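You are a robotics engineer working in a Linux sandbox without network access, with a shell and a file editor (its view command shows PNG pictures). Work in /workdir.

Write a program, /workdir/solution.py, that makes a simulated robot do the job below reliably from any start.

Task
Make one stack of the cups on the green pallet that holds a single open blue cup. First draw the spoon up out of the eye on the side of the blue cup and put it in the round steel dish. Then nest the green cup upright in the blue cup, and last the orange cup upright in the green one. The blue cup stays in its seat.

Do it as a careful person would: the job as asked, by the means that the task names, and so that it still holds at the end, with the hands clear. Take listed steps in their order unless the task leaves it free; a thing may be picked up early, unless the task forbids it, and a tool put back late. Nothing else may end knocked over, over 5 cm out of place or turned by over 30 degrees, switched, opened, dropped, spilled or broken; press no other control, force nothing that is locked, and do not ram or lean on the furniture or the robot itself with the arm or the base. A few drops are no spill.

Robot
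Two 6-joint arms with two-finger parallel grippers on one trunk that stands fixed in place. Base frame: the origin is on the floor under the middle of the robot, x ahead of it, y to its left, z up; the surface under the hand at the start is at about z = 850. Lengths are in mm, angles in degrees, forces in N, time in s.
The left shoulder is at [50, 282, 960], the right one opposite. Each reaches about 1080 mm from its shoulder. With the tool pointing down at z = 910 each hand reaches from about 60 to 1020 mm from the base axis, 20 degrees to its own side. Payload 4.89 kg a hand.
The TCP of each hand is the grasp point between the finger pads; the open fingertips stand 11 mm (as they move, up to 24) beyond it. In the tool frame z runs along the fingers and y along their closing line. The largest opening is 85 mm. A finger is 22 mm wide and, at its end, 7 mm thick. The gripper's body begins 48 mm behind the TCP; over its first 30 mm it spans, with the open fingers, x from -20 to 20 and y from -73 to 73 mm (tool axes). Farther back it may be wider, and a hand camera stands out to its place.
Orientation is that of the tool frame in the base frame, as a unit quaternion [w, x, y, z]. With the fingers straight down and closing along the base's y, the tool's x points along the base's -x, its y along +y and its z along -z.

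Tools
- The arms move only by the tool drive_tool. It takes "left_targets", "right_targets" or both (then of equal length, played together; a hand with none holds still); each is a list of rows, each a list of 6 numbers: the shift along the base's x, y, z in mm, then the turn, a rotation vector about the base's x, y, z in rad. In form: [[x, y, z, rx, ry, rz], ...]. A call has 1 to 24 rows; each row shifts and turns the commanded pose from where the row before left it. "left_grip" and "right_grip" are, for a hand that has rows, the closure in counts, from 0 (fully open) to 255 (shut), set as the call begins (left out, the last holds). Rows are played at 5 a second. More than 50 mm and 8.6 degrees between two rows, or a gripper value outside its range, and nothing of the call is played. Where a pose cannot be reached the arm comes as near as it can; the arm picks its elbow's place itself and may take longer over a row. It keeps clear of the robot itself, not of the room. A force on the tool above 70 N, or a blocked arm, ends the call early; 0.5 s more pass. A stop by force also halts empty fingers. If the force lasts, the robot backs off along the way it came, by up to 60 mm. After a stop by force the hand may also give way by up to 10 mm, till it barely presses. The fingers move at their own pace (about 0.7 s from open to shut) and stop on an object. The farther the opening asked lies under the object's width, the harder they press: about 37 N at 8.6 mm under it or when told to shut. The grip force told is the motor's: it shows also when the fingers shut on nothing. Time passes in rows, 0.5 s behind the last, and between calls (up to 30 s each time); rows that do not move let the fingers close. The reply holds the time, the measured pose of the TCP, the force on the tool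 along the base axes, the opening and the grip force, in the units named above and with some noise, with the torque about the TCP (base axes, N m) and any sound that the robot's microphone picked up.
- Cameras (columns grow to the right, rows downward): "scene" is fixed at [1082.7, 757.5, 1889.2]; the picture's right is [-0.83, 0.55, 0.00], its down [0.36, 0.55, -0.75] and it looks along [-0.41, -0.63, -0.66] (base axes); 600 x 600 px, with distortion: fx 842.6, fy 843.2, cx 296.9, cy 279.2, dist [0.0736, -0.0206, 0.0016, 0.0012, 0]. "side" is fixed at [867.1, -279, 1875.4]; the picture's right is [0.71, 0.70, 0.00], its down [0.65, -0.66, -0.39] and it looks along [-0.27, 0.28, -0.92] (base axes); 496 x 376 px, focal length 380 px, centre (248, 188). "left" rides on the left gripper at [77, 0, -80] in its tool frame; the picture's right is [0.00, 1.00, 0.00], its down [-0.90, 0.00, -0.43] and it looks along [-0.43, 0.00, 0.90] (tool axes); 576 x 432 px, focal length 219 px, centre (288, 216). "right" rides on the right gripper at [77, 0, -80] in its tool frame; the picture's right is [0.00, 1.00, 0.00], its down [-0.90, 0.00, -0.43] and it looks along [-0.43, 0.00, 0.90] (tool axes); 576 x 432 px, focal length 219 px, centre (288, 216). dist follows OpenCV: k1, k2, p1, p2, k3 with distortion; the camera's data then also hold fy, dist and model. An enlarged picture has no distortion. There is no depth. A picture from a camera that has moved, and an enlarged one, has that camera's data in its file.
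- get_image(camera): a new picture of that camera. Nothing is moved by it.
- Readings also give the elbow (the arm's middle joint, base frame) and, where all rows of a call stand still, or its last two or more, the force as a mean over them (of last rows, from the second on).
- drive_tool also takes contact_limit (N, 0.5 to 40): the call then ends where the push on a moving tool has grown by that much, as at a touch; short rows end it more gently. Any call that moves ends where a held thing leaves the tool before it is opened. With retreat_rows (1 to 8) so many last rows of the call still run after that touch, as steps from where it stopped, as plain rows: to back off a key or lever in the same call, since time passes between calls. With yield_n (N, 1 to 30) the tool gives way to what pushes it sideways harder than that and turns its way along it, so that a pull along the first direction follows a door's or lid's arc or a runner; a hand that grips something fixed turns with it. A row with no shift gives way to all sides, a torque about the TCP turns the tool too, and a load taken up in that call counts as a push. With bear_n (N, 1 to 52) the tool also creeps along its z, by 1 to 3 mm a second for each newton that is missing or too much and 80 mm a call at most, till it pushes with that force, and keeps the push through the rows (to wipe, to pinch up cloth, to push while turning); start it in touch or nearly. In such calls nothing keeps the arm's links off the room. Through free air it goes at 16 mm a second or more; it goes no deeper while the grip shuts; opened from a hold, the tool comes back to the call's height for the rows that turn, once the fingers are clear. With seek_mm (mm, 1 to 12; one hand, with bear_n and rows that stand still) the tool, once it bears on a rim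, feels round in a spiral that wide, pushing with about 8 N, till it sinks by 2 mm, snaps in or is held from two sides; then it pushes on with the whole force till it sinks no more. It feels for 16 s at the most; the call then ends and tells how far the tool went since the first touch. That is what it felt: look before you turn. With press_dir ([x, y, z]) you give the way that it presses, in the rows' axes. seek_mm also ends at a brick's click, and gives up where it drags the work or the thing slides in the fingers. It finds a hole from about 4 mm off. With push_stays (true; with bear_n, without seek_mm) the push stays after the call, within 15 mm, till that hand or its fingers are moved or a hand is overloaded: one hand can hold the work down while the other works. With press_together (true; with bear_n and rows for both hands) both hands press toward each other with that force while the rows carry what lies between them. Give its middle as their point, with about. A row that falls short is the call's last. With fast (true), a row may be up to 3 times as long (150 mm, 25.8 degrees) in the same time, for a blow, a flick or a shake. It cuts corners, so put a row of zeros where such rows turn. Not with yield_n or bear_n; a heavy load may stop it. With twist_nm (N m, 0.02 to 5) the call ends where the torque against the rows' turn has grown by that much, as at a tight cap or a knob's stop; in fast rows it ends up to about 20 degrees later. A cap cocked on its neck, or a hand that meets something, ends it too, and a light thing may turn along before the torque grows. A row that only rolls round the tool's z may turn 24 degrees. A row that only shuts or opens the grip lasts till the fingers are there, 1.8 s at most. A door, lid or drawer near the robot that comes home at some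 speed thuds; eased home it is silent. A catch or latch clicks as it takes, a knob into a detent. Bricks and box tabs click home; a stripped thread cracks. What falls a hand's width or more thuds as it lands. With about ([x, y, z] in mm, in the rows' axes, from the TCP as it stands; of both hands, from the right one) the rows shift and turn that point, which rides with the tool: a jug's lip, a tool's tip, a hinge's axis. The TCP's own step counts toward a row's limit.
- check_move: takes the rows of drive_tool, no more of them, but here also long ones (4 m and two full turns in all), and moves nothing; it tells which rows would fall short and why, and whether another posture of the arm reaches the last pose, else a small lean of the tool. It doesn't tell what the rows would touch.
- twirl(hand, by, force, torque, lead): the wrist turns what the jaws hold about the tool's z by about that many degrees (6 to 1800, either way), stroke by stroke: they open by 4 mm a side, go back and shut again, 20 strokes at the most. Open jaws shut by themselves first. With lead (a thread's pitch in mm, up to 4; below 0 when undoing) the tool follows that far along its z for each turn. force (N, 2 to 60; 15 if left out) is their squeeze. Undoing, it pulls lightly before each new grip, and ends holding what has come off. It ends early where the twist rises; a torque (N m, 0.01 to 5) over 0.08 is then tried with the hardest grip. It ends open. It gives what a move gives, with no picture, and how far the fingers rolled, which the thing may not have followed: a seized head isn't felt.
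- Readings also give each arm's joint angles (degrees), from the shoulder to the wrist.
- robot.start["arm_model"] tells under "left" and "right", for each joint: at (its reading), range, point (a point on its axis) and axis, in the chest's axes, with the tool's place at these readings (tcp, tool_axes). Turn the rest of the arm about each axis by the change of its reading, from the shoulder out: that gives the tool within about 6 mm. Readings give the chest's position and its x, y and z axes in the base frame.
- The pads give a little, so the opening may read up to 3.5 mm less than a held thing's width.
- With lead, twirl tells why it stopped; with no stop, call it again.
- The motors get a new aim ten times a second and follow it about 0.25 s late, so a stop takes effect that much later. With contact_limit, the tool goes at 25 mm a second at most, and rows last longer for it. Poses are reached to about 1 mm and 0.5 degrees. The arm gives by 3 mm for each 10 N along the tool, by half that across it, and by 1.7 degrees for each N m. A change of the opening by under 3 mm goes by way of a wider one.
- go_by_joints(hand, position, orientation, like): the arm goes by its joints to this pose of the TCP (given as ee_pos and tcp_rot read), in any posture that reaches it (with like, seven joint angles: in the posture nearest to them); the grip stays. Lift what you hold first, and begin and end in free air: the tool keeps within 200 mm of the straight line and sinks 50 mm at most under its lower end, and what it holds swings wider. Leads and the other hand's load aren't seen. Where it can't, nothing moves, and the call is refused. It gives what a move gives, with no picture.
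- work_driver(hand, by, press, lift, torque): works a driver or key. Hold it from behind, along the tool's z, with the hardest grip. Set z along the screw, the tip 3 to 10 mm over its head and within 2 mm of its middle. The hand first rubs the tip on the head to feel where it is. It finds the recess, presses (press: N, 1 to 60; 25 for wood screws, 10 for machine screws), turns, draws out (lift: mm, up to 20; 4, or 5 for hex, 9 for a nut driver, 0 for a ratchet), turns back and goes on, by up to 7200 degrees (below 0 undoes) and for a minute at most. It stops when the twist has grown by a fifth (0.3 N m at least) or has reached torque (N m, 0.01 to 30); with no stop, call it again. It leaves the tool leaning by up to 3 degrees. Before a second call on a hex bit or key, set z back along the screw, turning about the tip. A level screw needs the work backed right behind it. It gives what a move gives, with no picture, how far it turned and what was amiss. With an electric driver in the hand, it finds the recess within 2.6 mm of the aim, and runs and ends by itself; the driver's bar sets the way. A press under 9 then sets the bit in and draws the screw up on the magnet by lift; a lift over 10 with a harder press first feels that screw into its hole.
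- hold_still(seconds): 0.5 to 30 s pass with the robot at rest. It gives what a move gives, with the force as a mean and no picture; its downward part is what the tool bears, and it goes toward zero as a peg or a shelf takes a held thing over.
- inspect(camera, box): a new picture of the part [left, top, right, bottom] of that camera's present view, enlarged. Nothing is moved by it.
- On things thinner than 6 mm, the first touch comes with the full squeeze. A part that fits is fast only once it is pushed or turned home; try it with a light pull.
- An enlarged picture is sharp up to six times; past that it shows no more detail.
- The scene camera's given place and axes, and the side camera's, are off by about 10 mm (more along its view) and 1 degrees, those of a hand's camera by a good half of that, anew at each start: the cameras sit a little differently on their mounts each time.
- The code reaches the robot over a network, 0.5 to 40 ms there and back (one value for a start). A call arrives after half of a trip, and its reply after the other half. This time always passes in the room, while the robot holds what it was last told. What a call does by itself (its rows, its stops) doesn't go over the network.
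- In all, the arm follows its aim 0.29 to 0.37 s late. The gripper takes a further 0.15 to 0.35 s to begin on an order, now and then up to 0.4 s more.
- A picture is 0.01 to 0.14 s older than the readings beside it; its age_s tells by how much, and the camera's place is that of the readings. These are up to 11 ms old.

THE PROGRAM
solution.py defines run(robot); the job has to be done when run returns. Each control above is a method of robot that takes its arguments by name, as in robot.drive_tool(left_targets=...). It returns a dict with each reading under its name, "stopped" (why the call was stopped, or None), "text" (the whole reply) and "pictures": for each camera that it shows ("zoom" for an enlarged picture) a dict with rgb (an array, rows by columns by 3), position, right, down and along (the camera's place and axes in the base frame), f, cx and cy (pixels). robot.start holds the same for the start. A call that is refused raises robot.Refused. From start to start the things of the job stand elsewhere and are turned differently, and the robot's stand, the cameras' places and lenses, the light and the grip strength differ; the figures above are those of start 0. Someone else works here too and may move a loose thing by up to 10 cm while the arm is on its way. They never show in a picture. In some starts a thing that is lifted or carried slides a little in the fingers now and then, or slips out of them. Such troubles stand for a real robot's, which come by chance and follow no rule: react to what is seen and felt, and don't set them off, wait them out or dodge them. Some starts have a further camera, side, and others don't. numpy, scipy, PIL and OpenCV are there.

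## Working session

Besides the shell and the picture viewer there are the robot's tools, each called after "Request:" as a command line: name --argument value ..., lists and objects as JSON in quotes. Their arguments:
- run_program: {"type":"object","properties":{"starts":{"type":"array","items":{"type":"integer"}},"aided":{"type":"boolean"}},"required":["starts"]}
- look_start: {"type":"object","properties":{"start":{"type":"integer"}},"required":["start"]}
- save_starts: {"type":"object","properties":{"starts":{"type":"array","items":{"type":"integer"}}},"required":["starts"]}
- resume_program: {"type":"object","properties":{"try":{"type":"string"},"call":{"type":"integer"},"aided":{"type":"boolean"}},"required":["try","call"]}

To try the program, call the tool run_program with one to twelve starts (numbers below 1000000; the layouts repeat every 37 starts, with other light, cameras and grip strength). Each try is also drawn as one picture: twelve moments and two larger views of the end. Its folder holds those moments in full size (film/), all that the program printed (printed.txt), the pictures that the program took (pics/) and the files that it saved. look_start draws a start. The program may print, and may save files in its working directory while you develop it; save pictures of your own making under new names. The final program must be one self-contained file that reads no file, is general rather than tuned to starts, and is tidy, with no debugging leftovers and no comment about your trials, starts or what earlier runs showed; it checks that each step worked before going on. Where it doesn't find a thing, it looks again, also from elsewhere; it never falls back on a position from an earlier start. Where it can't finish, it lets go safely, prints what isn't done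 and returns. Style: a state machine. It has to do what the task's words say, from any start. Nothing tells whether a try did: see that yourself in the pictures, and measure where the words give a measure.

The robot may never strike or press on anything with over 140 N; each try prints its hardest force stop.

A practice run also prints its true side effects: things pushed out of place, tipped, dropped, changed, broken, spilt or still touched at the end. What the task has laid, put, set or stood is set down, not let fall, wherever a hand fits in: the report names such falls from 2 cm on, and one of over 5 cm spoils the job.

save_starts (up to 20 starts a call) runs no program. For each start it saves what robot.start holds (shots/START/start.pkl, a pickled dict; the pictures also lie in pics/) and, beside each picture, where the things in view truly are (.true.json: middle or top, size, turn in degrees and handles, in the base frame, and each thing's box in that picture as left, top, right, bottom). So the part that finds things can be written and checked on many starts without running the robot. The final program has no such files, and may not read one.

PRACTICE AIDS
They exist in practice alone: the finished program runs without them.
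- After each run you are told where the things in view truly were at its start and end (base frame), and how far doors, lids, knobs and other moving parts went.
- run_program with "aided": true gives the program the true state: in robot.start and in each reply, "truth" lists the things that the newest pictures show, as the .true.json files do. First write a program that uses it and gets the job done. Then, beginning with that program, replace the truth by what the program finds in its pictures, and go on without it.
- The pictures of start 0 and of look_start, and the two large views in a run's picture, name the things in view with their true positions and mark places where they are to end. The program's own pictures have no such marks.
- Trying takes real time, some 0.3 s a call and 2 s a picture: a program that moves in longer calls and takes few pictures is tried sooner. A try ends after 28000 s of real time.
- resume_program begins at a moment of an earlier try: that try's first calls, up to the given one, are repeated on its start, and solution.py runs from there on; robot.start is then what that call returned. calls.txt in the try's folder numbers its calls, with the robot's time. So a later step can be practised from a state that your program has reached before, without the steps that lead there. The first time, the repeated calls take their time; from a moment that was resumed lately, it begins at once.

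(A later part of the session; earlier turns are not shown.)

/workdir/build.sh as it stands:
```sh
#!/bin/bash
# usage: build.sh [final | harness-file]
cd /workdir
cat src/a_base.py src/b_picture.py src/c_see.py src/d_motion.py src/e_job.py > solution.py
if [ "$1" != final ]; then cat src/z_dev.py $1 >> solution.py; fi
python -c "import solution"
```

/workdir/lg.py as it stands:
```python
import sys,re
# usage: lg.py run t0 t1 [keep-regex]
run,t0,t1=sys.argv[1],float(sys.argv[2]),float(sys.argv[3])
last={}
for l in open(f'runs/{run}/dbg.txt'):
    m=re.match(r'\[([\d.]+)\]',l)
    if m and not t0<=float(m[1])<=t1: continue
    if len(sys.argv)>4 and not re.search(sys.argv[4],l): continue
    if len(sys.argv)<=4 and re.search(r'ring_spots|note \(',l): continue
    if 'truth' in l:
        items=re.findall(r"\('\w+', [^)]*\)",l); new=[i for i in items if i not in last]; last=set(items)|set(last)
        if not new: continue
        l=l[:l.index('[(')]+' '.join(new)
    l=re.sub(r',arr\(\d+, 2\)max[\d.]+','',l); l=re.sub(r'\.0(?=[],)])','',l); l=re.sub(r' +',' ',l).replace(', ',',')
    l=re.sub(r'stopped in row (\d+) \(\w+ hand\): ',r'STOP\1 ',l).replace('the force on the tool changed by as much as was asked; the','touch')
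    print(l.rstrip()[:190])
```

```bash
cd /workdir; cat src/d_motion.py; cat h_drop.py; ls runs | tail -30
```

```text
# ---------------------------------------------------------------- arms and free space

class Arm:
    """One arm: its readings, its reach, its moves and its camera."""

    def __init__(self, robot, name):
        self.robot, self.name = robot, name
        self.side = 1.0 if name == "left" else -1.0
        self.base = np.add(robot.start["chest position"], robot.start["arm_model"][name]["point"][0])
        self.reply = robot.start
        self.mount = np.zeros(6)
        self.calibrated = False

    @property
    def pose(self):
        w, x, y, z = self.reply[self.name + "_tcp_rot"]
        return np.array(self.reply[self.name + "_ee_pos"], float), Rotation.from_quat([x, y, z, w]).as_matrix()

    @property
    def opening(self):
        return self.reply[self.name + "_gripper_width"]

    @property
    def gripping(self):
        """Whether the fingers press on something between them."""
        return self.opening > 1.0 and self.reply[self.name + "_grasp_force"] > 2.0

    def distance_to(self, pose):
        return length(pose[0] - self.pose[0])

    def posture(self, position, rotation):
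        """Shoulder azimuth, stretch, wrist pitch, wrist roll and the places of the wrist's joints at tool poses."""
        x, z = rotation[..., 0], rotation[..., 2]
        wrist = position - WRIST_BEHIND_TCP * z
        span = wrist - self.base
        offset = np.arcsin(np.minimum(SHOULDER_OFFSET / length(flat(span)), 1.0))
        azimuth = bearing(span) + self.side * np.degrees(offset)
        ahead = heading(azimuth)
        link = unit(np.cross(z, np.cross(UP, ahead)))
        inner = span - WRIST_LINK * link
        stretch = np.hypot(dot(inner, ahead), inner[..., 2])
        pitch = np.degrees(np.arctan2(link[..., 2], dot(link, ahead)))
        roll = np.degrees(np.arctan2(dot(np.cross(x, link), z), -dot(link, x)))
        forearm = inner + self.side * SHOULDER_OFFSET * np.cross(UP, ahead)
        return azimuth, stretch, pitch, roll, self.base + np.stack([span, inner, forearm], axis=-2)

    def strain(self, position, rotation):
        """Zero for easy poses, growing toward the limits of the arm and infinite beyond them."""
        azimuth, stretch, pitch, roll, joints = self.posture(position, rotation)
        twist = 90 - angle_between(rotation[..., 2], heading(azimuth + 90))
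        measures = {"stretch": stretch, "pitch": pitch, "roll": roll, "twist": twist,
                    "crossing": -self.side * azimuth, "wrist ahead": joints[..., 0, 0]}
        strain = 0.0
        for name, value in measures.items():
            lowest, low, high, highest, weight = ARM_RANGES[name]
            beyond = weight * np.abs(value - np.clip(value, low, high))
            strain = strain + np.where((value > lowest) & (value < highest), beyond, np.inf)
        return strain

    def spheres(self, position, rotation, opening, load=()):
        """Spheres (x, y, z, radius) that cover the hand, its load and the wrist at tool poses."""
        half, tip = opening / 2, FINGERTIP - 12.5 * (opening / WIDE_OPEN) ** 2
        finger = [(x, half + 4, tip - back, 6.5) for x in (-5.5, 5.5) for back in (6.5, 18, 30)]
        finger += [(0, half + 15, tip - 54, 18), (0, half / 2 + 30, -62, 21)]
        body = [(0, 0, -85, 40), (0, 0, -125, 48), (0, 0, -170, 48), (82, 0, -92, 30), (55, 0, -125, 25)]
        parts = np.vstack([finger, np.multiply(finger, (1, -1, 1, 1)), body, *load])
        centres = position[..., None, :] + parts[:, :3] @ np.swapaxes(rotation, -1, -2)
        centres = np.concatenate([centres, self.posture(position, rotation)[4]], axis=-2)
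        radii = np.broadcast_to(np.append(parts[:, 3], (65, 65, 60)), centres.shape[:-1])
        return np.concatenate([centres, radii[..., None]], axis=-1)

    def line(self, goal, step):
        """Positions and rotations along a straight line. The tool turns the way round that the wrist allows."""
        position, rotation = self.pose
        begin, end = self.posture(position, rotation), self.posture(*goal)
        yaw = (end[0] - end[3]) - (begin[0] - begin[3])
        rest = Rotation.from_matrix(turn(UP, -yaw) @ goal[1] @ rotation.T).as_rotvec()
        angle = abs(yaw) + np.degrees(length(rest))
        share = np.linspace(0, 1, int(np.ceil(max(self.distance_to(goal) / step, angle / 8, 1))) + 1)
        rotations = turn(UP, yaw * share) @ Rotation.from_rotvec(np.outer(share, rest)).as_matrix() @ rotation
        return position + np.outer(share, goal[0] - position), rotations

    def steps(self, poses):
        """The shift and the turn from each pose to the next, beginning where the tool is."""
        positions, rotations = stacked([self.pose] + poses)
        turns = Rotation.from_matrix(rotations[1:] @ np.swapaxes(rotations[:-1], 1, 2)).as_rotvec()
        return np.hstack([np.diff(positions, axis=0), turns])

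    def reaches(self, poses):
        some = [poses[index] for index in np.unique(np.linspace(0, len(poses) - 1, MOST_ROWS).round().astype(int))]
        return "fall short" not in self.robot.check_move(**{self.name + "_targets": self.steps(some).tolist()})["text"]

    def follow(self, poses, opening=None, rest=1, **options):
        """Drive through these poses, with rows at rest in the end. True if the last pose was reached."""
        rows = []
        for step in self.steps(poses):
            count = int(np.ceil(max(length(step[:3]) / 42, np.degrees(length(step[3:])) / 8.4) - 1e-4))
            rows += [(step / count).tolist() for _ in range(count)]
        rows += [[0.0] * 6] * rest
        if opening is not None:
            options[self.name + "_grip"] = int(np.clip(round(255 - 3 * opening), 0, 255))
        for first in range(0, len(rows), MOST_ROWS):
            self.reply = self.robot.drive_tool(**{self.name + "_targets": rows[first:first + MOST_ROWS]}, **options)
            if self.reply["stopped"]:
                return False
        return self.distance_to(poses[-1]) < 14 and turn_size(self.pose[1], poses[-1][1]) < 7

    def move(self, goal, step, **options):
        return self.follow(list(zip(*self.line(goal, step))), **options)

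    def shift(self, offset, step, **options):
        return self.move((self.pose[0] + offset, self.pose[1]), step, **options)

    def grip(self, opening):
        self.follow([self.pose], opening, rest=4)

    def picture(self):
        return Picture(self.robot.get_image(camera=self.name)["pictures"][self.name], self.mount)

    def close_up(self, centre, radius):
        """An enlarged picture of a ball-shaped region."""
        position, rotation = self.pose
        local = ((centre - position) @ rotation - CAMERA_PLACE) @ CAMERA_AXES
        corners = local + radius * np.vstack([circle(np.zeros(3), unit(local), 1.1), unit(local)])
        view = self.robot.start["pictures"][self.name]
        size = np.array(view["rgb"].shape[1::-1])
        pixels = (view["cx"], view["cy"]) + view["f"] * corners[:, :2] / np.maximum(corners[:, 2:], 10)
        low = np.clip(pixels.min(axis=0), 0, size - SMALLEST_BOX)
        high = np.clip(pixels.max(axis=0), low + SMALLEST_BOX, size)
        reply = self.robot.inspect(camera=self.name, box=[int(value) for value in (*low, *high)])
        return Picture(reply["pictures"]["zoom"], self.mount)


class Room:
    """The table and the things on it, each as upright cylinders (x, y, radius, top)."""

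    def __init__(self):
        self.table = TABLE_ABOUT
        self.things = {}

    def put(self, name, centres, radius, height):
        """Note a thing, with its height above the table."""
        centres = np.reshape(centres, (-1, 3))
        self.things[name] = np.column_stack([centres[:, :2], np.full((len(centres), 2), (radius, self.table + height))])

    def remove(self, name):
        self.things.pop(name, None)

    def gaps(self, spheres, ignore):
        """Sideways and upward distances from the middles of spheres to every cylinder."""
        table = 0, 0, FAR, 0 if "table" in ignore else self.table
        cylinders = np.vstack([table] + [thing for name, thing in self.things.items() if name not in ignore])
        apart = np.hypot(spheres[..., :1] - cylinders[:, 0], spheres[..., 1:2] - cylinders[:, 1])
        return apart - cylinders[:, 2], spheres[..., 2:3] - cylinders[:, 3]

    def clearance(self, spheres, ignore=()):
        """The least distance of a set of spheres from the things, below zero where they overlap."""
        aside, above = self.gaps(spheres, ignore)
        outside = np.hypot(np.maximum(aside, 0), np.maximum(above, 0))
        return np.min(outside + np.minimum(np.maximum(aside, above), 0) - spheres[..., 3:], axis=(-1, -2))

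    def lift_needed(self, spheres, margin):
        aside, above = self.gaps(spheres, ())
        square = (spheres[..., 3:] + margin) ** 2 - np.maximum(aside, 0) ** 2
        lift = np.where(square > 0, np.sqrt(np.abs(square)) - above, 0)
        return np.maximum(lift.max(axis=(-1, -2)), 0)

    def cost(self, arm, poses, opening, ignore=()):
        """How hard it is for the arm to go through these poses: infinite if it cannot."""
        strain = arm.strain(*stacked(poses)).max()
        spheres = arm.spheres(*stacked(poses), opening)
        if not np.isfinite(strain) or np.min(spheres[..., 2] - spheres[..., 3]) < self.table - 5:
            return np.inf
        gap = self.clearance(spheres, ("table", arm.name, *ignore)).min()
        roll = abs(arm.posture(*poses[0])[3] - arm.posture(*arm.pose)[3])
        return strain + 4 * max(30 - gap, 0) + 20 * max(5 - gap, 0) + 0.1 * roll if gap > -25 else np.inf

    def route(self, arm, goal, opening, load):
        """The cheapest free path to a pose, round things or over them, or None. A load is carried low."""
        step = 25 if load else 40
        straight, rotations = arm.line(goal, step)
        if load:
            straight[1:-1, 2] = straight[:, 2].min()
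        index = np.arange(len(straight))
        aside = np.outer(np.sin(np.pi * index / index[-1]), unit(np.cross(UP, straight[-1] - straight[0])))
        slope = np.abs(np.subtract.outer(index, index)) * 1.2 * step
        best, lowest = None, np.inf
        for margin, risk in ((25, 0), (12, 130), (4, 210)):
            for swerve in (0, 50, -50, 100, -100, 150, -150) if risk < lowest else ():
                positions = straight + swerve * aside
                least = positions[:, 2] + self.lift_needed(arm.spheres(positions, rotations, opening, load), margin)
                positions[:, 2] = np.max(least - slope, axis=1)
                lift = positions[:, 2] - straight[:, 2]
                strain = arm.strain(positions, rotations)[(index > 1) | (lift > 1) | (index == index[-1])].max()
                cost = risk + abs(swerve) / 3 + lift.mean() + lift.max() + strain / 2
                if cost < lowest:
                    best, lowest = list(zip(positions, rotations)) + [goal], cost
        return best

    def travel(self, arm, poses, opening=None, load=()):
        """Go through free air to the first pose, provided that the arm could go on to the others. True if it went."""
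        path = self.route(arm, poses[0], max(arm.opening, opening or 0), load)
        if path is None or not arm.reaches(path + poses[1:]):
            return False
        arrived = arm.follow(path, opening, rest=2)
        require(not load or arm.gripping, "the load has slipped out of the fingers")
        require(arrived, f"the {arm.name} hand did not get where it was sent")
        return True

    def viewpoints(self, arm, target, toward, distance, roll, within):
        """Free tool poses whose camera sees the target, past the fingers, from about this direction; best first."""
        directions = np.vstack([toward, UP] + [skyward(np.arange(0, 360, 20.0), up) for up in (78, 64, 50, 36)])
        spins = turn(UP, np.arange(0, 360, 15.0))
        wanted, firmness = (arm.posture(*arm.pose)[3], 0.2) if roll is None else (roll, 1.0)
        options = []
        for direction in directions[angle_between(directions, toward) < within]:
            sight_line = np.array([(*(target + reach * direction), 20) for reach in range(110, distance, 20)])
            bias = 4 * angle_between(direction, toward) + 150 * (self.clearance(sight_line) < 0)
            for across in (0, 24, -24):
                rotations = plane_axes(-direction) @ spins @ plane_axes(line_of_sight(across)).T
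                positions = target + distance * direction - rotations @ CAMERA_PLACE
                cost = (bias + arm.strain(positions, rotations) + abs(across) / 2
                        + firmness * np.abs(arm.posture(positions, rotations)[3] - wanted)
                        + np.maximum(angle_between(rotations[..., 2], -UP) - 30, 0))
                options += [(cost[i], positions[i], rotations[i]) for i in np.flatnonzero(np.isfinite(cost))]
        for _, position, rotation in sorted(options, key=lambda option: option[0]):
            spheres = arm.spheres(position, rotation, WIDE_OPEN)
            if self.clearance(spheres) > 25 and np.min(spheres[:, 2] - spheres[:, 3]) > self.table + 105:
                yield position, rotation

    def face(self, arm, target, toward, distance, roll=None, within=50):
        """Bring the open hand's camera to a viewpoint of the target. True if it got there."""
        poses = islice(self.viewpoints(arm, target, toward, distance, roll, within), 10)
        return any(self.travel(arm, [pose], WIDE_OPEN) for pose in poses)


def line_of_sight(across=0.0):
    """A direction in the tool frame in which the hand's camera sees past the fingers."""
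    return CAMERA_AXES @ unit(np.array([np.tan(np.radians(across)), -0.28, 1.0]))



# dev harness: open the fingers once per thing at a random point of its carry
_CHANCE = (('spoon', 0.6), ('green', 0.8), ('orange', 0.8))
def _harness(job):
    rng = np.random.default_rng(int(abs(job.robot.start['left_ee_pos'][0] * 1000 + job.robot.start['right_ee_pos'][1] * 77 + job.robot.start['pictures']['scene']['position'][0] * 1e4)))
    todo = {k for k, p in _CHANCE if rng.random() < p}
    inner = Arm.follow
    def follow(s, P, *a, **k):
        name = 'spoon' if _D['state'] == 'lay_spoon' else job.colour if _D['state'] == 'nest_cup' else None
        if job.held and name in todo and len(P) > 6:
            todo.discard(name)
            cut = int(rng.integers(1, len(P) - 1)); _w('FORCED DROP', name, cut, len(P))
            inner(s, P[:cut + 1], rest=0)
            inner(s, P[cut:cut + 4], s.opening + 7, rest=0)
            s.grip(25 if name == 'spoon' else 0)
            return False
        return inner(s, P, *a, **k)
    Arm.follow = follow
    try: job.run()
    finally: Arm.follow = inner
018_start44
018_start45
018_start46
018_start47
018_start48
018_start49
018_start50
018_start51
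018_start52
018_start53
018_start54
019_start10
019_start11
019_start12
019_start13
019_start14
019_start16
019_start6
019_start8
020_start12
021_start12
022_start12
023_start12
024_start12
025_start10
025_start11
025_start14
025_start18
025_start19
025_start40
```

```bash
cd /workdir; python lg.py 025_start18 60 72 | head -30; echo ......; python lg.py 025_start18 172 205 | head -50; grep -n -i -E "thud|fell|sound" runs/025_start18/calls.txt | head; ls runs/025_start18
```

```text
[60.3] go right [792,-93,982] n 1 err [-0.4,0,0.2] post [654,10,-72] w 29.2 12.6
[63.7] go right [790,-109,1071] n 14 err [0.1,-2.1,0.6] post [680,10,-73] w 29.2 12.0
[63.7] STATE lay_spoon
[63.7] FORCED DROP spoon 8 12
[66.4] go right [699,-265,1000] n 9 err [-1.1,3.1,-2.4] post [642,-6,-68] w 29.2 12.9
[67.8] go right [676,-303,982] n 4 err [-0.6,-1.7,2.2] post [628,-12,-64] w 36.6 0.0
[69.6] go right [675,-305,984] n 1 err [-0.1,0,0.1] post [628,-12,-64] w 25.4 0.1
[69.6] PRINT lay_spoon: the load has slipped out of the fingers
[69.6] STATE recover
[71.4] go right [675,-305,984] n 1 err [0,0,0] post [628,-12,-64] w 42.2 0.1
......
[176.3] go right [688,-200,928] n 21 err [-3.6,0.7,-0.3] post [588,-0,43] w 41.0 0.0
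[176.3] plan 62 of 15 open 40
[179.7] go right [688,-200,867] n 14 err [-0.3,-0.4,5.1] post [573,-0,43] w 41.0 0.2 STOP14 touch
[180.7] go right [688,-201,874] n 2 err [0.3,-0.1,-0.1] post [574,-0,43] w 41.0 0.0
[182.5] go right [688,-201,874] n 1 err [0,0,0] post [574,-0,43] w 29.6 12.6
[183.9] go right [688,-201,902] n 5 err [1,-0.7,0.4] post [583,-0,43] w 29.6 11.9
[183.9] STATE lay_spoon
[186.4] go right [648,-309,979] n 8 err [-2.4,-0,0.8] post [547,0,58] w 29.6 12.3
[186.4] plan 9 of 22 open 45 120
[186.4] truth 34 ('cof',[665,-338,958],123,176) ('ste',[665,-340,871],-47,0) ('cup',[497,-307,898],95,0) ('cup',[801,-42,925],-101,0) ('cup',[431,35,898],-164,0)
[186.4] find_dish (pic34,[665,-337.7,891.8]) -> [669.5,-340.7,891.8]
[187.8] go right [653,-312,979] n 3 err [-0.3,-0.2,-1.4] post [554,-0,58] w 29.6 12.3
[187.8] plan 0 of 22 open 45 120
[187.8] truth 35 ('cof',[671,-342,956],123,175)
[187.8] find_dish (pic35,[669.5,-340.7,891.8]) -> [668,-340.7,891.8]
[192.4] go right [653,-312,886] n 20 err [1.3,-0.1,5.9] post [518,0,58] w 24.9 0.1 STOP20 the held thing left the tool; the commanded pose is now th
[192.4] PRINT lay_spoon: the load has slipped out of the fingers
[192.4] STATE recover
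[194.2] go right [654,-312,892] n 1 err [0.1,-0.1,0] post [519,0,58] w 41.6 0.1
[196.2] go right [654,-312,942] n 7 err [0.3,-0.6,-1.5] post [537,0,58] w 42.1 0.0
[196.2] STATE survey
[199.3] go right [437,-235,1248] n 12 err [-1,-2.1,1.4] post [532,20,33] w 85.3 0.0
[203] go right [462,-368,1273] n 15 err [1,3.7,1.8] post [573,-10,-106] w 85.3 0.0
calls.txt
dbg.txt
film
film.png
log.pkl
pics
printed.txt
solution.py
```

```bash
cd /workdir; ./build.sh; awk 'length>120 {print FILENAME": "FNR}' src/[a-e]_*.py; cat summ.py | head -40
```

```text
import pickle,json,glob,os,sys
for s in sorted(int(x) for x in os.listdir('shots')):
    d=pickle.load(open(f'shots/{s}/start.pkl','rb'))
    th={}
    for f in glob.glob(f'shots/{s}/pics/*.true.json'):
        for t in json.load(open(f))['things']:
            th[(t['name'],tuple(t['centre']))]=t
    print(s, d['left_ee_pos'], d['right_ee_pos'], {c:(p['rgb'].shape[:2],p['f'], p.get('model')) for c,p in d['pictures'].items()}, d['pictures']['scene']['position'])
    for k,t in th.items():
        print('    ',t['name'],t['centre'],t['size'],t['yaw'],t['tilt'],t['foot_top_z'])
```

Request:
run_program --starts '[74,75,76,77,78,79,92,93,129,130,128,127]' --aided true

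```text
start 74: the program ran to its end; ended at 203 s after 144 calls; force stops 0; side effects: none; picture: runs/026_start74/film.png
truly, at the start (base frame, mm): coffee spoon middle [858.0, 43.0, 942.0], turned -24.0 degrees; steel parts dish middle [657.0, -259.0, 871.0], turned 36.0 degrees; cup middle [764.0, -47.0, 898.0], turned -177.0 degrees; cup middle [866.0, 82.0, 925.0], turned -100.0 degrees; cup middle [502.0, 243.0, 898.0], turned -79.0 degrees
truly, at the end (base frame, mm): coffee spoon middle [657.0, -262.0, 867.0], turned 92.0 degrees; steel parts dish middle [657.0, -259.0, 871.0], turned 36.0 degrees; cup middle [859.0, 86.0, 949.0], turned -147.0 degrees; cup middle [865.0, 82.0, 925.0], turned -101.0 degrees; cup middle [868.0, 83.0, 972.0], turned -79.0 degrees
truly, parts that move: lid stopper turns from 0 (shut) to 80 (open) degrees: 0 at the start, 0 to 0 on the way, 0 at the end
Done: the spoon is in the dish and the cups are stacked.

start 75: the program ran to its end; ended at 170 s after 119 calls; force stops 0; side effects: none; picture: runs/026_start75/film.png
truly, at the start (base frame, mm): coffee spoon middle [844.0, -140.0, 942.0], turned -24.0 degrees; steel parts dish middle [845.0, -337.0, 871.0], turned -13.0 degrees; cup middle [497.0, -266.0, 898.0], turned 24.0 degrees; cup middle [852.0, -101.0, 925.0], turned -100.0 degrees; cup middle [598.0, 174.0, 898.0], turned -150.0 degrees
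truly, at the end (base frame, mm): coffee spoon middle [848.0, -340.0, 867.0], turned 107.0 degrees; steel parts dish middle [845.0, -337.0, 871.0], turned -13.0 degrees; cup middle [862.0, -90.0, 949.0], turned 16.0 degrees; cup middle [853.0, -100.0, 925.0], turned -101.0 degrees; cup middle [847.0, -87.0, 973.0], turned 148.0 degrees; lid stopper middle [528.0, 735.0, 872.0], turned to 0.0 degrees (shut 0.0, open 80.0)
truly, parts that move: lid stopper turns from 0 (shut) to 80 (open) degrees: 0 at the start, 0 to 0 on the way, 0 at the end
Done: the spoon is in the dish and the cups are stacked.

start 76: the program ran to its end; ended at 200 s after 139 calls; force stops 0; side effects: none; picture: runs/026_start76/film.png
truly, at the start (base frame, mm): coffee spoon middle [894.0, -115.0, 942.0], turned -24.0 degrees; steel parts dish middle [603.0, -447.0, 871.0], turned 171.0 degrees; cup middle [483.0, -157.0, 898.0], turned 172.0 degrees; cup middle [902.0, -76.0, 925.0], turned -100.0 degrees; cup middle [444.0, -6.0, 898.0], turned -116.0 degrees; cup pallet middle [700.0, -655.0, 875.0], turned -90.0 degrees
truly, at the end (base frame, mm): coffee spoon middle [605.0, -445.0, 867.0], turned 75.0 degrees; steel parts dish middle [603.0, -447.0, 871.0], turned 171.0 degrees; cup middle [896.0, -61.0, 949.0], turned 145.0 degrees; cup middle [901.0, -74.0, 925.0], turned -102.0 degrees; cup middle [902.0, -74.0, 972.0], turned -102.0 degrees
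pinch_cup: the green cup is not as it was seen
Done: the spoon is in the dish and the cups are stacked.

start 77: the program ran to its end; ended at 211 s after 155 calls; force stops 0; side effects: none; picture: runs/026_start77/film.png
truly, at the start (base frame, mm): coffee spoon middle [679.0, -7.0, 942.0], turned -24.0 degrees; steel parts dish middle [446.0, -271.0, 871.0], turned -67.0 degrees; cup middle [362.0, 17.0, 898.0], turned -21.0 degrees; cup middle [687.0, 32.0, 925.0], turned -100.0 degrees; cup middle [412.0, 367.0, 898.0], turned 112.0 degrees; puzzle tray middle [570.0, 370.0, 856.0], turned -88.0 degrees; cup pallet middle [745.0, 94.0, 875.0], turned -90.0 degrees
truly, at the end (base frame, mm): coffee spoon middle [447.0, -272.0, 867.0], turned 91.0 degrees; steel parts dish middle [446.0, -271.0, 871.0], turned -67.0 degrees; cup middle [695.0, 38.0, 949.0], turned -31.0 degrees; cup middle [687.0, 34.0, 925.0], turned -101.0 degrees; cup middle [682.0, 37.0, 972.0], turned -140.0 degrees; cup lid middle [469.0, 704.0, 860.0], turned 110.0 degrees
truly, parts that move: lid stopper turns from 0 (shut) to 80 (open) degrees: 0 at the start, 0 to 0 on the way, 0 at the end
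pinch_cup: the orange cup is not as it was seen
Done: the spoon is in the dish and the cups are stacked.

start 78: the program ran to its end; ended at 406 s after 305 calls; force stops 0; side effects: none; picture: runs/026_start78/film.png
truly, at the start (base frame, mm): coffee spoon middle [794.0, 31.0, 942.0], turned -24.0 degrees; steel parts dish middle [460.0, -295.0, 871.0], turned -53.0 degrees; cup middle [455.0, -20.0, 898.0], turned 75.0 degrees; cup middle [802.0, 70.0, 925.0], turned -100.0 degrees; cup middle [495.0, 180.0, 898.0], turned 146.0 degrees
truly, at the end (base frame, mm): coffee spoon middle [459.0, -295.0, 867.0], turned 92.0 degrees; steel parts dish middle [460.0, -295.0, 871.0], turned -53.0 degrees; cup middle [455.0, -20.0, 898.0], turned 75.0 degrees; cup middle [803.0, 72.0, 925.0], turned -100.0 degrees; cup middle [495.0, 180.0, 898.0], turned 146.0 degrees; cup pallet middle [600.0, -605.0, 875.0], turned -90.0 degrees
raise_cup: no arm can take hold of the lying green cup
pinch_cup: the green cup is not as it was seen
find_cup: the green cup's outline is not clear
find_cup: the green cup's outline is not clear
find_cup: the green cup's outline is not clear
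find_cup: the green cup's outline is not clear
find_cup: the green cup's outline is not clear
pinch_cup: the green cup is not as it was seen
find_cup: the green cup's outline is not clear
pinch_cup: the green cup is not as it was seen
find_cup: the green cup's outline is not clear
Not done: the green cup is not nested; the orange cup is not nested.

start 79: the program ran to its end; ended at 173 s after 122 calls; force stops 0; side effects: none; picture: runs/026_start79/film.png
truly, at the start (base frame, mm): coffee spoon middle [844.0, -58.0, 942.0], turned -24.0 degrees; steel parts dish middle [707.0, -340.0, 871.0], turned 59.0 degrees; cup middle [479.0, -256.0, 898.0], turned 92.0 degrees; cup middle [852.0, -19.0, 925.0], turned -100.0 degrees; cup middle [471.0, 2.0, 898.0], turned -154.0 degrees; puzzle tray middle [620.0, 470.0, 856.0], turned -88.0 degrees; lid stopper middle [528.0, 785.0, 872.0], turned to 0.0 degrees (shut 0.0, open 80.0); cup lid middle [519.0, 804.0, 860.0], turned 110.0 degrees
truly, at the end (base frame, mm): coffee spoon middle [706.0, -338.0, 867.0], turned 78.0 degrees; steel parts dish middle [707.0, -340.0, 871.0], turned 59.0 degrees; cup middle [851.0, -2.0, 950.0], turned 93.0 degrees; cup middle [850.0, -18.0, 925.0], turned -101.0 degrees; cup middle [844.0, -6.0, 976.0], turned 152.0 degrees
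truly, parts that move: lid stopper turns from 0 (shut) to 80 (open) degrees: 0 at the start, 0 to 0 on the way, 0 at the end
Done: the spoon is in the dish and the cups are stacked.

start 92: the program ran to its end; ended at 167 s after 119 calls; force stops 0; side effects: none; picture: runs/026_start92/film.png
truly, at the start (base frame, mm): coffee spoon middle [794.0, -83.0, 942.0], turned -24.0 degrees; steel parts dish middle [665.0, -340.0, 871.0], turned -47.0 degrees; cup middle [497.0, -307.0, 898.0], turned 95.0 degrees; cup middle [802.0, -44.0, 925.0], turned -100.0 degrees; cup middle [431.0, 35.0, 898.0], turned -164.0 degrees
truly, at the end (base frame, mm): coffee spoon middle [663.0, -340.0, 867.0], turned 91.0 degrees; steel parts dish middle [665.0, -340.0, 871.0], turned -47.0 degrees; cup middle [802.0, -26.0, 950.0], turned 94.0 degrees; cup middle [801.0, -43.0, 925.0], turned -100.0 degrees; cup middle [795.0, -30.0, 976.0], turned 152.0 degrees
truly, parts that move: lid stopper turns from 0 (shut) to 80 (open) degrees: 0 at the start, 0 to 0 on the way, 0 at the end
Done: the spoon is in the dish and the cups are stacked.

start 93: the program ran to its end; ended at 168 s after 121 calls; force stops 0; side effects: none; picture: runs/026_start93/film.png
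truly, at the start (base frame, mm): coffee spoon middle [844.0, -137.0, 942.0], turned -24.0 degrees; steel parts dish middle [476.0, -381.0, 871.0], turned -92.0 degrees; cup middle [507.0, -162.0, 898.0], turned -49.0 degrees; cup middle [852.0, -98.0, 925.0], turned -100.0 degrees; cup middle [439.0, -3.0, 898.0], turned -43.0 degrees
truly, at the end (base frame, mm): coffee spoon middle [477.0, -381.0, 867.0], turned 90.0 degrees; steel parts dish middle [476.0, -381.0, 871.0], turned -92.0 degrees; cup middle [857.0, -97.0, 949.0], turned -54.0 degrees; cup middle [851.0, -98.0, 925.0], turned -99.0 degrees; cup middle [858.0, -96.0, 974.0], turned -42.0 degrees
truly, parts that move: lid stopper turns from 0 (shut) to 80 (open) degrees: 0 at the start, 0 to 0 on the way, 0 at the end
Done: the spoon is in the dish and the cups are stacked.

start 129: the program ran to its end; ended at 187 s after 138 calls; force stops 0; side effects: none; picture: runs/026_start129/film.png
truly, at the start (base frame, mm): coffee spoon middle [794.0, -83.0, 942.0], turned -24.0 degrees; steel parts dish middle [665.0, -340.0, 871.0], turned -47.0 degrees; cup middle [497.0, -307.0, 898.0], turned 95.0 degrees; cup middle [802.0, -44.0, 925.0], turned -100.0 degrees; cup middle [431.0, 35.0, 898.0], turned -164.0 degrees
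truly, at the end (base frame, mm): coffee spoon middle [667.0, -337.0, 867.0], turned 86.0 degrees; steel parts dish middle [665.0, -340.0, 871.0], turned -47.0 degrees; cup middle [804.0, -26.0, 949.0], turned 79.0 degrees; cup middle [801.0, -42.0, 925.0], turned -101.0 degrees; cup middle [795.0, -30.0, 972.0], turned 150.0 degrees
truly, parts that move: lid stopper turns from 0 (shut) to 80 (open) degrees: 0 at the start, 0 to 0 on the way, 0 at the end
pinch_cup: the green cup is not as it was seen
Done: the spoon is in the dish and the cups are stacked.

start 130: the program ran to its end; ended at 186 s after 134 calls; force stops 0; side effects: none; picture: runs/026_start130/film.png
truly, at the start (base frame, mm): coffee spoon middle [844.0, -137.0, 942.0], turned -24.0 degrees; steel parts dish middle [476.0, -381.0, 871.0], turned -92.0 degrees; cup middle [507.0, -162.0, 898.0], turned -49.0 degrees; cup middle [852.0, -98.0, 925.0], turned -100.0 degrees; cup middle [439.0, -3.0, 898.0], turned -43.0 degrees
truly, at the end (base frame, mm): coffee spoon middle [477.0, -381.0, 867.0], turned 91.0 degrees; steel parts dish middle [476.0, -381.0, 871.0], turned -92.0 degrees; cup middle [859.0, -97.0, 949.0], turned -54.0 degrees; cup middle [853.0, -98.0, 925.0], turned -101.0 degrees; cup middle [860.0, -96.0, 974.0], turned -43.0 degrees
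truly, parts that move: lid stopper turns from 0 (shut) to 80 (open) degrees: 0 at the start, 0 to 0 on the way, 0 at the end
pinch_cup: the orange cup is not as it was seen
Done: the spoon is in the dish and the cups are stacked.

start 128: the program ran to its end; ended at 235 s after 159 calls; force stops 0; side effects: none; picture: runs/026_start128/film.png
truly, at the start (base frame, mm): coffee spoon middle [784.0, 93.0, 942.0], turned -24.0 degrees; steel parts dish middle [459.0, -274.0, 871.0], turned 13.0 degrees; cup middle [661.0, 69.0, 898.0], turned -168.0 degrees; cup middle [792.0, 132.0, 925.0], turned -100.0 degrees; cup middle [332.0, 164.0, 898.0], turned -175.0 degrees
truly, at the end (base frame, mm): coffee spoon middle [462.0, -295.0, 878.0], turned 85.0 degrees; steel parts dish middle [459.0, -274.0, 871.0], turned 13.0 degrees; cup middle [786.0, 138.0, 949.0], turned -146.0 degrees; cup middle [791.0, 134.0, 925.0], turned -101.0 degrees; cup middle [791.0, 151.0, 972.0], turned 102.0 degrees
lay_spoon: the load has slipped out of the fingers
Done: the spoon is in the dish and the cups are stacked.

start 127: the program ran to its end; ended at 201 s after 138 calls; force stops 0; side effects: none; picture: runs/026_start127/film.png
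truly, at the start (base frame, mm): coffee spoon middle [741.0, -7.0, 942.0], turned -24.0 degrees; steel parts dish middle [515.0, -302.0, 871.0], turned -143.0 degrees; cup middle [472.0, -3.0, 898.0], turned 165.0 degrees; cup middle [749.0, 32.0, 925.0], turned -100.0 degrees; cup middle [338.0, 173.0, 898.0], turned 158.0 degrees; puzzle tray middle [620.0, 370.0, 856.0], turned -88.0 degrees; cup pallet middle [807.0, 94.0, 875.0], turned -90.0 degrees; L-shaped puzzle piece middle [695.0, -414.0, 853.0], turned -172.0 degrees
truly, at the end (base frame, mm): coffee spoon middle [513.0, -300.0, 867.0], turned 91.0 degrees; steel parts dish middle [515.0, -302.0, 871.0], turned -143.0 degrees; cup middle [742.0, 42.0, 951.0], turned 160.0 degrees; cup middle [748.0, 31.0, 925.0], turned -101.0 degrees; cup middle [749.0, 48.0, 974.0], turned 97.0 degrees; cup lid middle [519.0, 703.0, 860.0], turned 110.0 degrees
Done: the spoon is in the dish and the cups are stacked.
```

```bash
cd /workdir; python lg.py 026_start78 85 260 'STATE|PRINT|fit_cup|cup_spots|truth|find_mouth|note' | head -90; cat show.py; cat sh2.py; cat lib.py
```

```text
[87.6] truth 16 ('cof',[459,-295,867],92,174) ('ste',[460,-295,871],-53,0) ('cup',[455,-20,898],75,0) ('cup',[803,72,925],-100,0) ('cup',[495,180,898],146,0)
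[87.6] find_mouth (pic16,[802.9,78.9,972.8]) -> (0.99,[803.9,80.7,972.5],[0,-0,1])
[87.6] note (blue,[803.9,80.7,972.8]) -> None
[87.6] STATE find_cup
[93.4] cup_spots ((pic17),green) -> ([890,-610,888.1],[865,95,888.1])
[96.3] cup_spots ((pic19),green) -> ([890,-640,888.1])
[96.3] fit_cup ((pic18,pic20),green) -> (0.59,[906.6,-585.1,863.9],[0.31,0.25,-0.92])
[96.3] note (green,[894.3,-595.3,951]) -> None
[96.3] STATE raise_cup
[96.3] PRINT raise_cup: no arm can take hold of the lying green cup
[96.3] STATE recover
[96.3] STATE survey
[116] note (dish,[459.7,-287.9,892.1]) -> None
[116] cup_spots ((pic21,pic22,pic23,pic24,pic25,pic26),green) -> ([915,-640,888.1],[465,-50,888.1],[450,40,888.1])
[116] note (green,[915,-640,945.1]) -> None
[116] cup_spots ((pic21,pic22,pic23,pic24,pic25,pic26),orange) -> ([515,150,888.1],[1095,-640,888.1],[960,-570,888.1])
[116] note (orange,[499.3,183.7,945.1]) -> None
[116] STATE check_stack
[126.3] find_mouth (pic27,[803.9,80.7,972.8]) -> (0.99,[804.1,80.5,972.6],[0,-0,1])
[126.3] note (blue,[804.1,80.5,972.8]) -> None
[126.3] STATE find_cup
[132.2] cup_spots ((pic28),green) -> ([885,-610,888.1],[915,65,888.1],[845,130,888.1])
[135.1] cup_spots ((pic30),green) -> ([895,-640,888.1])
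[135.1] fit_cup ((pic29,pic31),green) -> (0.70,[867.7,-607.9,989.5],[-0.16,0.01,0.99])
[135.1] note (green,[867.7,-607.9,989.5]) -> None
[135.1] STATE pinch_cup
[139.1] find_mouth (pic32,[867.7,-607.9,989.5]) -> (0.19,[887.8,-607.5,1003.9],[-0.16,0.01,0.99])
[139.1] PRINT pinch_cup: the green cup is not as it was seen
[139.1] STATE find_cup
[142.1] cup_spots ((pic33),green) -> ([910,-620,888.1],[485,-115,888.1],[850,110,888.1])
[145.2] cup_spots ((pic35),green) -> ([885,-640,888.1])
[145.2] fit_cup ((pic34,pic36),green) -> (0.54,[811.7,-569.6,915],[-0.84,0.49,0.22])
[145.2] PRINT find_cup: the green cup's outline is not clear
[145.2] STATE recover
[145.2] STATE survey
[165] note (dish,[459.7,-287.9,892.1]) -> None
[165] cup_spots ((pic37,pic38,pic39,pic40,pic41,pic42),green) -> ([910,-640,888.1],[465,-50,888.1],[455,40,888.1])
[165] note (green,[910,-640,945.1]) -> None
[165] cup_spots ((pic37,pic38,pic39,pic40,pic41,pic42),orange) -> ([515,150,888.1],[960,-565,888.1])
[165] note (orange,[499.3,183.7,945.1]) -> None
[165] STATE check_stack
[175.5] find_mouth (pic43,[804.1,80.5,972.8]) -> (0.98,[804.2,81.1,972.6],[0,-0.01,1])
[175.5] note (blue,[804.2,81.1,972.8]) -> None
[175.5] STATE find_cup
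[181.3] cup_spots ((pic44),green) -> ([890,-610,888.1])
[184.2] cup_spots ((pic46),green) -> ([895,-640,888.1])
[184.2] fit_cup ((pic45,pic47),green) -> (0.53,[892.6,-643.7,868.6],[0.18,-0.38,-0.91])
[184.2] PRINT find_cup: the green cup's outline is not clear
[184.2] STATE recover
[184.2] STATE survey
[204.2] note (dish,[459.7,-287.9,892.1]) -> None
[204.2] cup_spots ((pic48,pic49,pic50,pic51,pic52,pic53),green) -> ([910,-640,888.1],[465,-50,888.1],[455,40,888.1])
[204.2] note (green,[910,-640,945.1]) -> None
[204.2] cup_spots ((pic48,pic49,pic50,pic51,pic52,pic53),orange) -> ([515,150,888.1],[960,-560,888.1])
[204.2] note (orange,[499.3,183.7,945.1]) -> None
[204.2] STATE check_stack
[214.7] find_mouth (pic54,[804.2,81.1,972.8]) -> (0.99,[803.9,80.9,972.5],[0,-0.01,1])
[214.7] note (blue,[803.9,80.9,972.8]) -> None
[214.7] STATE find_cup
[220.4] cup_spots ((pic55),green) -> ([885,-610,888.1],[845,130,888.1])
[223.4] cup_spots ((pic57),green) -> ([895,-640,888.1])
[223.4] fit_cup ((pic56,pic58),green) -> (0.51,[890.9,-641.4,873.5],[0.19,-0.4,-0.9])
[223.4] PRINT find_cup: the green cup's outline is not clear
[223.4] STATE recover
[223.4] STATE survey
[243.1] note (dish,[459.7,-287.9,892.1]) -> None
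[243.1] cup_spots ((pic59,pic60,pic61,pic62,pic63,pic64),green) -> ([910,-640,888.1],[465,-50,888.1],[455,40,888.1])
[243.1] note (green,[910,-640,945.1]) -> None
[243.1] cup_spots ((pic59,pic60,pic61,pic62,pic63,pic64),orange) -> ([515,150,888.1],[960,-570,888.1])
[243.1] note (orange,[499.3,183.7,945.1]) -> None
[243.1] STATE check_stack
[253.4] find_mouth (pic65,[803.9,80.9,972.8]) -> (0.99,[804,80.8,972.9],[0,-0.01,1])
[253.4] note (blue,[804,80.8,972.8]) -> None
[253.4] STATE find_cup
[259] cup_spots ((pic66),green) -> ([890,-610,888.1])
from sh2 import *
L=load(sys.argv[1])['log']; idx=[int(x) for x in sys.argv[2:]]
n=len(idx); big=n<=6
sheet([L[i]['pic']['rgb'] for i in idx],[f"{i} {L[i]['tag']} {L[i]['arm']}" for i in idx],cols=min(n,3 if big else 4),w=576 if big else 432,h=432 if big else 324)
import pickle,sys,cv2,numpy as np
def load(d):
    L=pickle.load(open(d+'/log.pkl','rb'))
    for r in L['log']:
        if 'pic' in r: r['pic']['rgb']=cv2.imdecode(r['pic']['png'],1)
    return L
def sheet(ims,tags=None,cols=5,w=384,h=288,out='v/a.png'):
    o=[]
    for i,im in enumerate(ims):
        if im.ndim==2: im=np.dstack([im]*3)
        im=im[:,:,::-1]; t=np.zeros((h,w,3),np.uint8); sc=min(h/im.shape[0],w/im.shape[1]); im=cv2.resize(im,(int(im.shape[1]*sc),int(im.shape[0]*sc)),interpolation=cv2.INTER_AREA); t[:im.shape[0],:im.shape[1]]=im
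        if tags: cv2.putText(t,str(tags[i]),(3,15),0,.5,(0,255,255),1)
        o.append(t)
    while len(o)%cols: o.append(o[0]*0)
    cv2.imwrite(out,np.vstack([np.hstack(o[i:i+cols]) for i in range(0,len(o),cols)]))
if __name__=='__main__':
    L=[r for r in load(sys.argv[1])['log'] if 'pic' in r]
    idx=range(len(L))[int(sys.argv[2]):int(sys.argv[3])]
    sheet([L[i]['pic']['rgb'] for i in idx],[f"{i} {L[i]['tag']} {L[i]['arm']}" for i in idx])
import glob,pickle,numpy as np,cv2,sys,time
from sh2 import load,sheet
np.set_printoptions(suppress=True,precision=2,linewidth=170)
src=''.join(open(f).read() for f in sorted(glob.glob('src/[a-e]_*.py')))
exec(compile(src,'src','exec'))
def trim(t):
    c=np.array(t['centre'],float)-8.5*heading(t['yaw']); c[2]=t['foot_top_z'][1]; return c
def truths(L):
    tr=L['start']['truth']; g,b,o=[t for t in tr if t['name']=='cup']
    d=np.array([t for t in tr if t['name']=='steel parts dish'][0]['centre'],float); d[2]+=21
    return dict(green=g,blue=b,orange=o),d
RUNS=sorted(glob.glob('runs/009*'))
```

```bash
cd /workdir; python show.py runs/026_start78 21 22 23 24 25 26 17 18 20 29 31 32; python lg.py 026_start78 260 420 'PRINT|fit_cup|cup_spots.*green|note \(green' | head -40
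```

```text
[262] cup_spots ((pic68),green) -> ([895,-640,888.1])
[262] fit_cup ((pic67,pic69),green) -> (0.53,[892.3,-642.3,870.6],[0.19,-0.38,-0.9])
[262] PRINT find_cup: the green cup's outline is not clear
[281.9] cup_spots ((pic70,pic71,pic72,pic73,pic74,pic75),green) -> ([910,-640,888.1],[465,-50,888.1],[455,40,888.1])
[281.9] note (green,[910,-640,945.1]) -> None
[298] cup_spots ((pic77),green) -> ([890,-610,888.1],[850,130,888.1])
[300.9] cup_spots ((pic79),green) -> ([895,-640,888.1])
[300.9] fit_cup ((pic78,pic80),green) -> (0.52,[892.2,-641.2,872.9],[0.19,-0.39,-0.9])
[300.9] PRINT find_cup: the green cup's outline is not clear
[320.8] cup_spots ((pic81,pic82,pic83,pic84,pic85,pic86),green) -> ([910,-640,888.1],[465,-50,888.1],[455,40,888.1])
[320.8] note (green,[910,-640,945.1]) -> None
[336.9] cup_spots ((pic88),green) -> ([890,-610,888.1])
[339.8] cup_spots ((pic90),green) -> ([895,-640,888.1])
[339.8] fit_cup ((pic89,pic91),green) -> (0.70,[872.8,-609.9,985.9],[-0.12,-0.03,0.99])
[339.8] note (green,[872.8,-609.9,985.9]) -> None
[343.8] PRINT pinch_cup: the green cup is not as it was seen
[346.4] cup_spots ((pic93),green) -> ([910,-620,888.1],[855,115,888.1],[940,-535,888.1])
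[349.8] cup_spots ((pic95),green) -> ([885,-640,888.1])
[349.8] fit_cup ((pic94,pic96),green) -> (0.55,[810.8,-569.6,916.5],[-0.85,0.47,0.24])
[349.8] PRINT find_cup: the green cup's outline is not clear
[369.8] cup_spots ((pic97,pic98,pic99,pic100,pic101,pic102),green) -> ([915,-640,888.1],[465,-50,888.1],[455,40,888.1])
[369.8] note (green,[915,-640,945.1]) -> None
[385.9] cup_spots ((pic104),green) -> ([885,-610,888.1],[910,55,888.1])
[389.8] cup_spots ((pic106),green) -> ([895,-640,888.1])
[389.8] fit_cup ((pic105,pic107),green) -> (0.72,[873.5,-608.7,985.3],[-0.11,-0.02,0.99])
[389.8] note (green,[873.5,-608.7,985.3]) -> None
[394.6] PRINT pinch_cup: the green cup is not as it was seen
[397.2] cup_spots ((pic109),green) -> ([910,-620,888.1],[855,115,888.1],[940,-535,888.1])
[400.6] cup_spots ((pic111),green) -> ([885,-640,888.1])
[400.6] fit_cup ((pic110,pic112),green) -> (0.55,[809.7,-569.9,918.1],[-0.83,0.49,0.26])
[400.6] PRINT find_cup: the green cup's outline is not clear
[405.8] PRINT Not done: the green cup is not nested; the orange cup is not nested.
```

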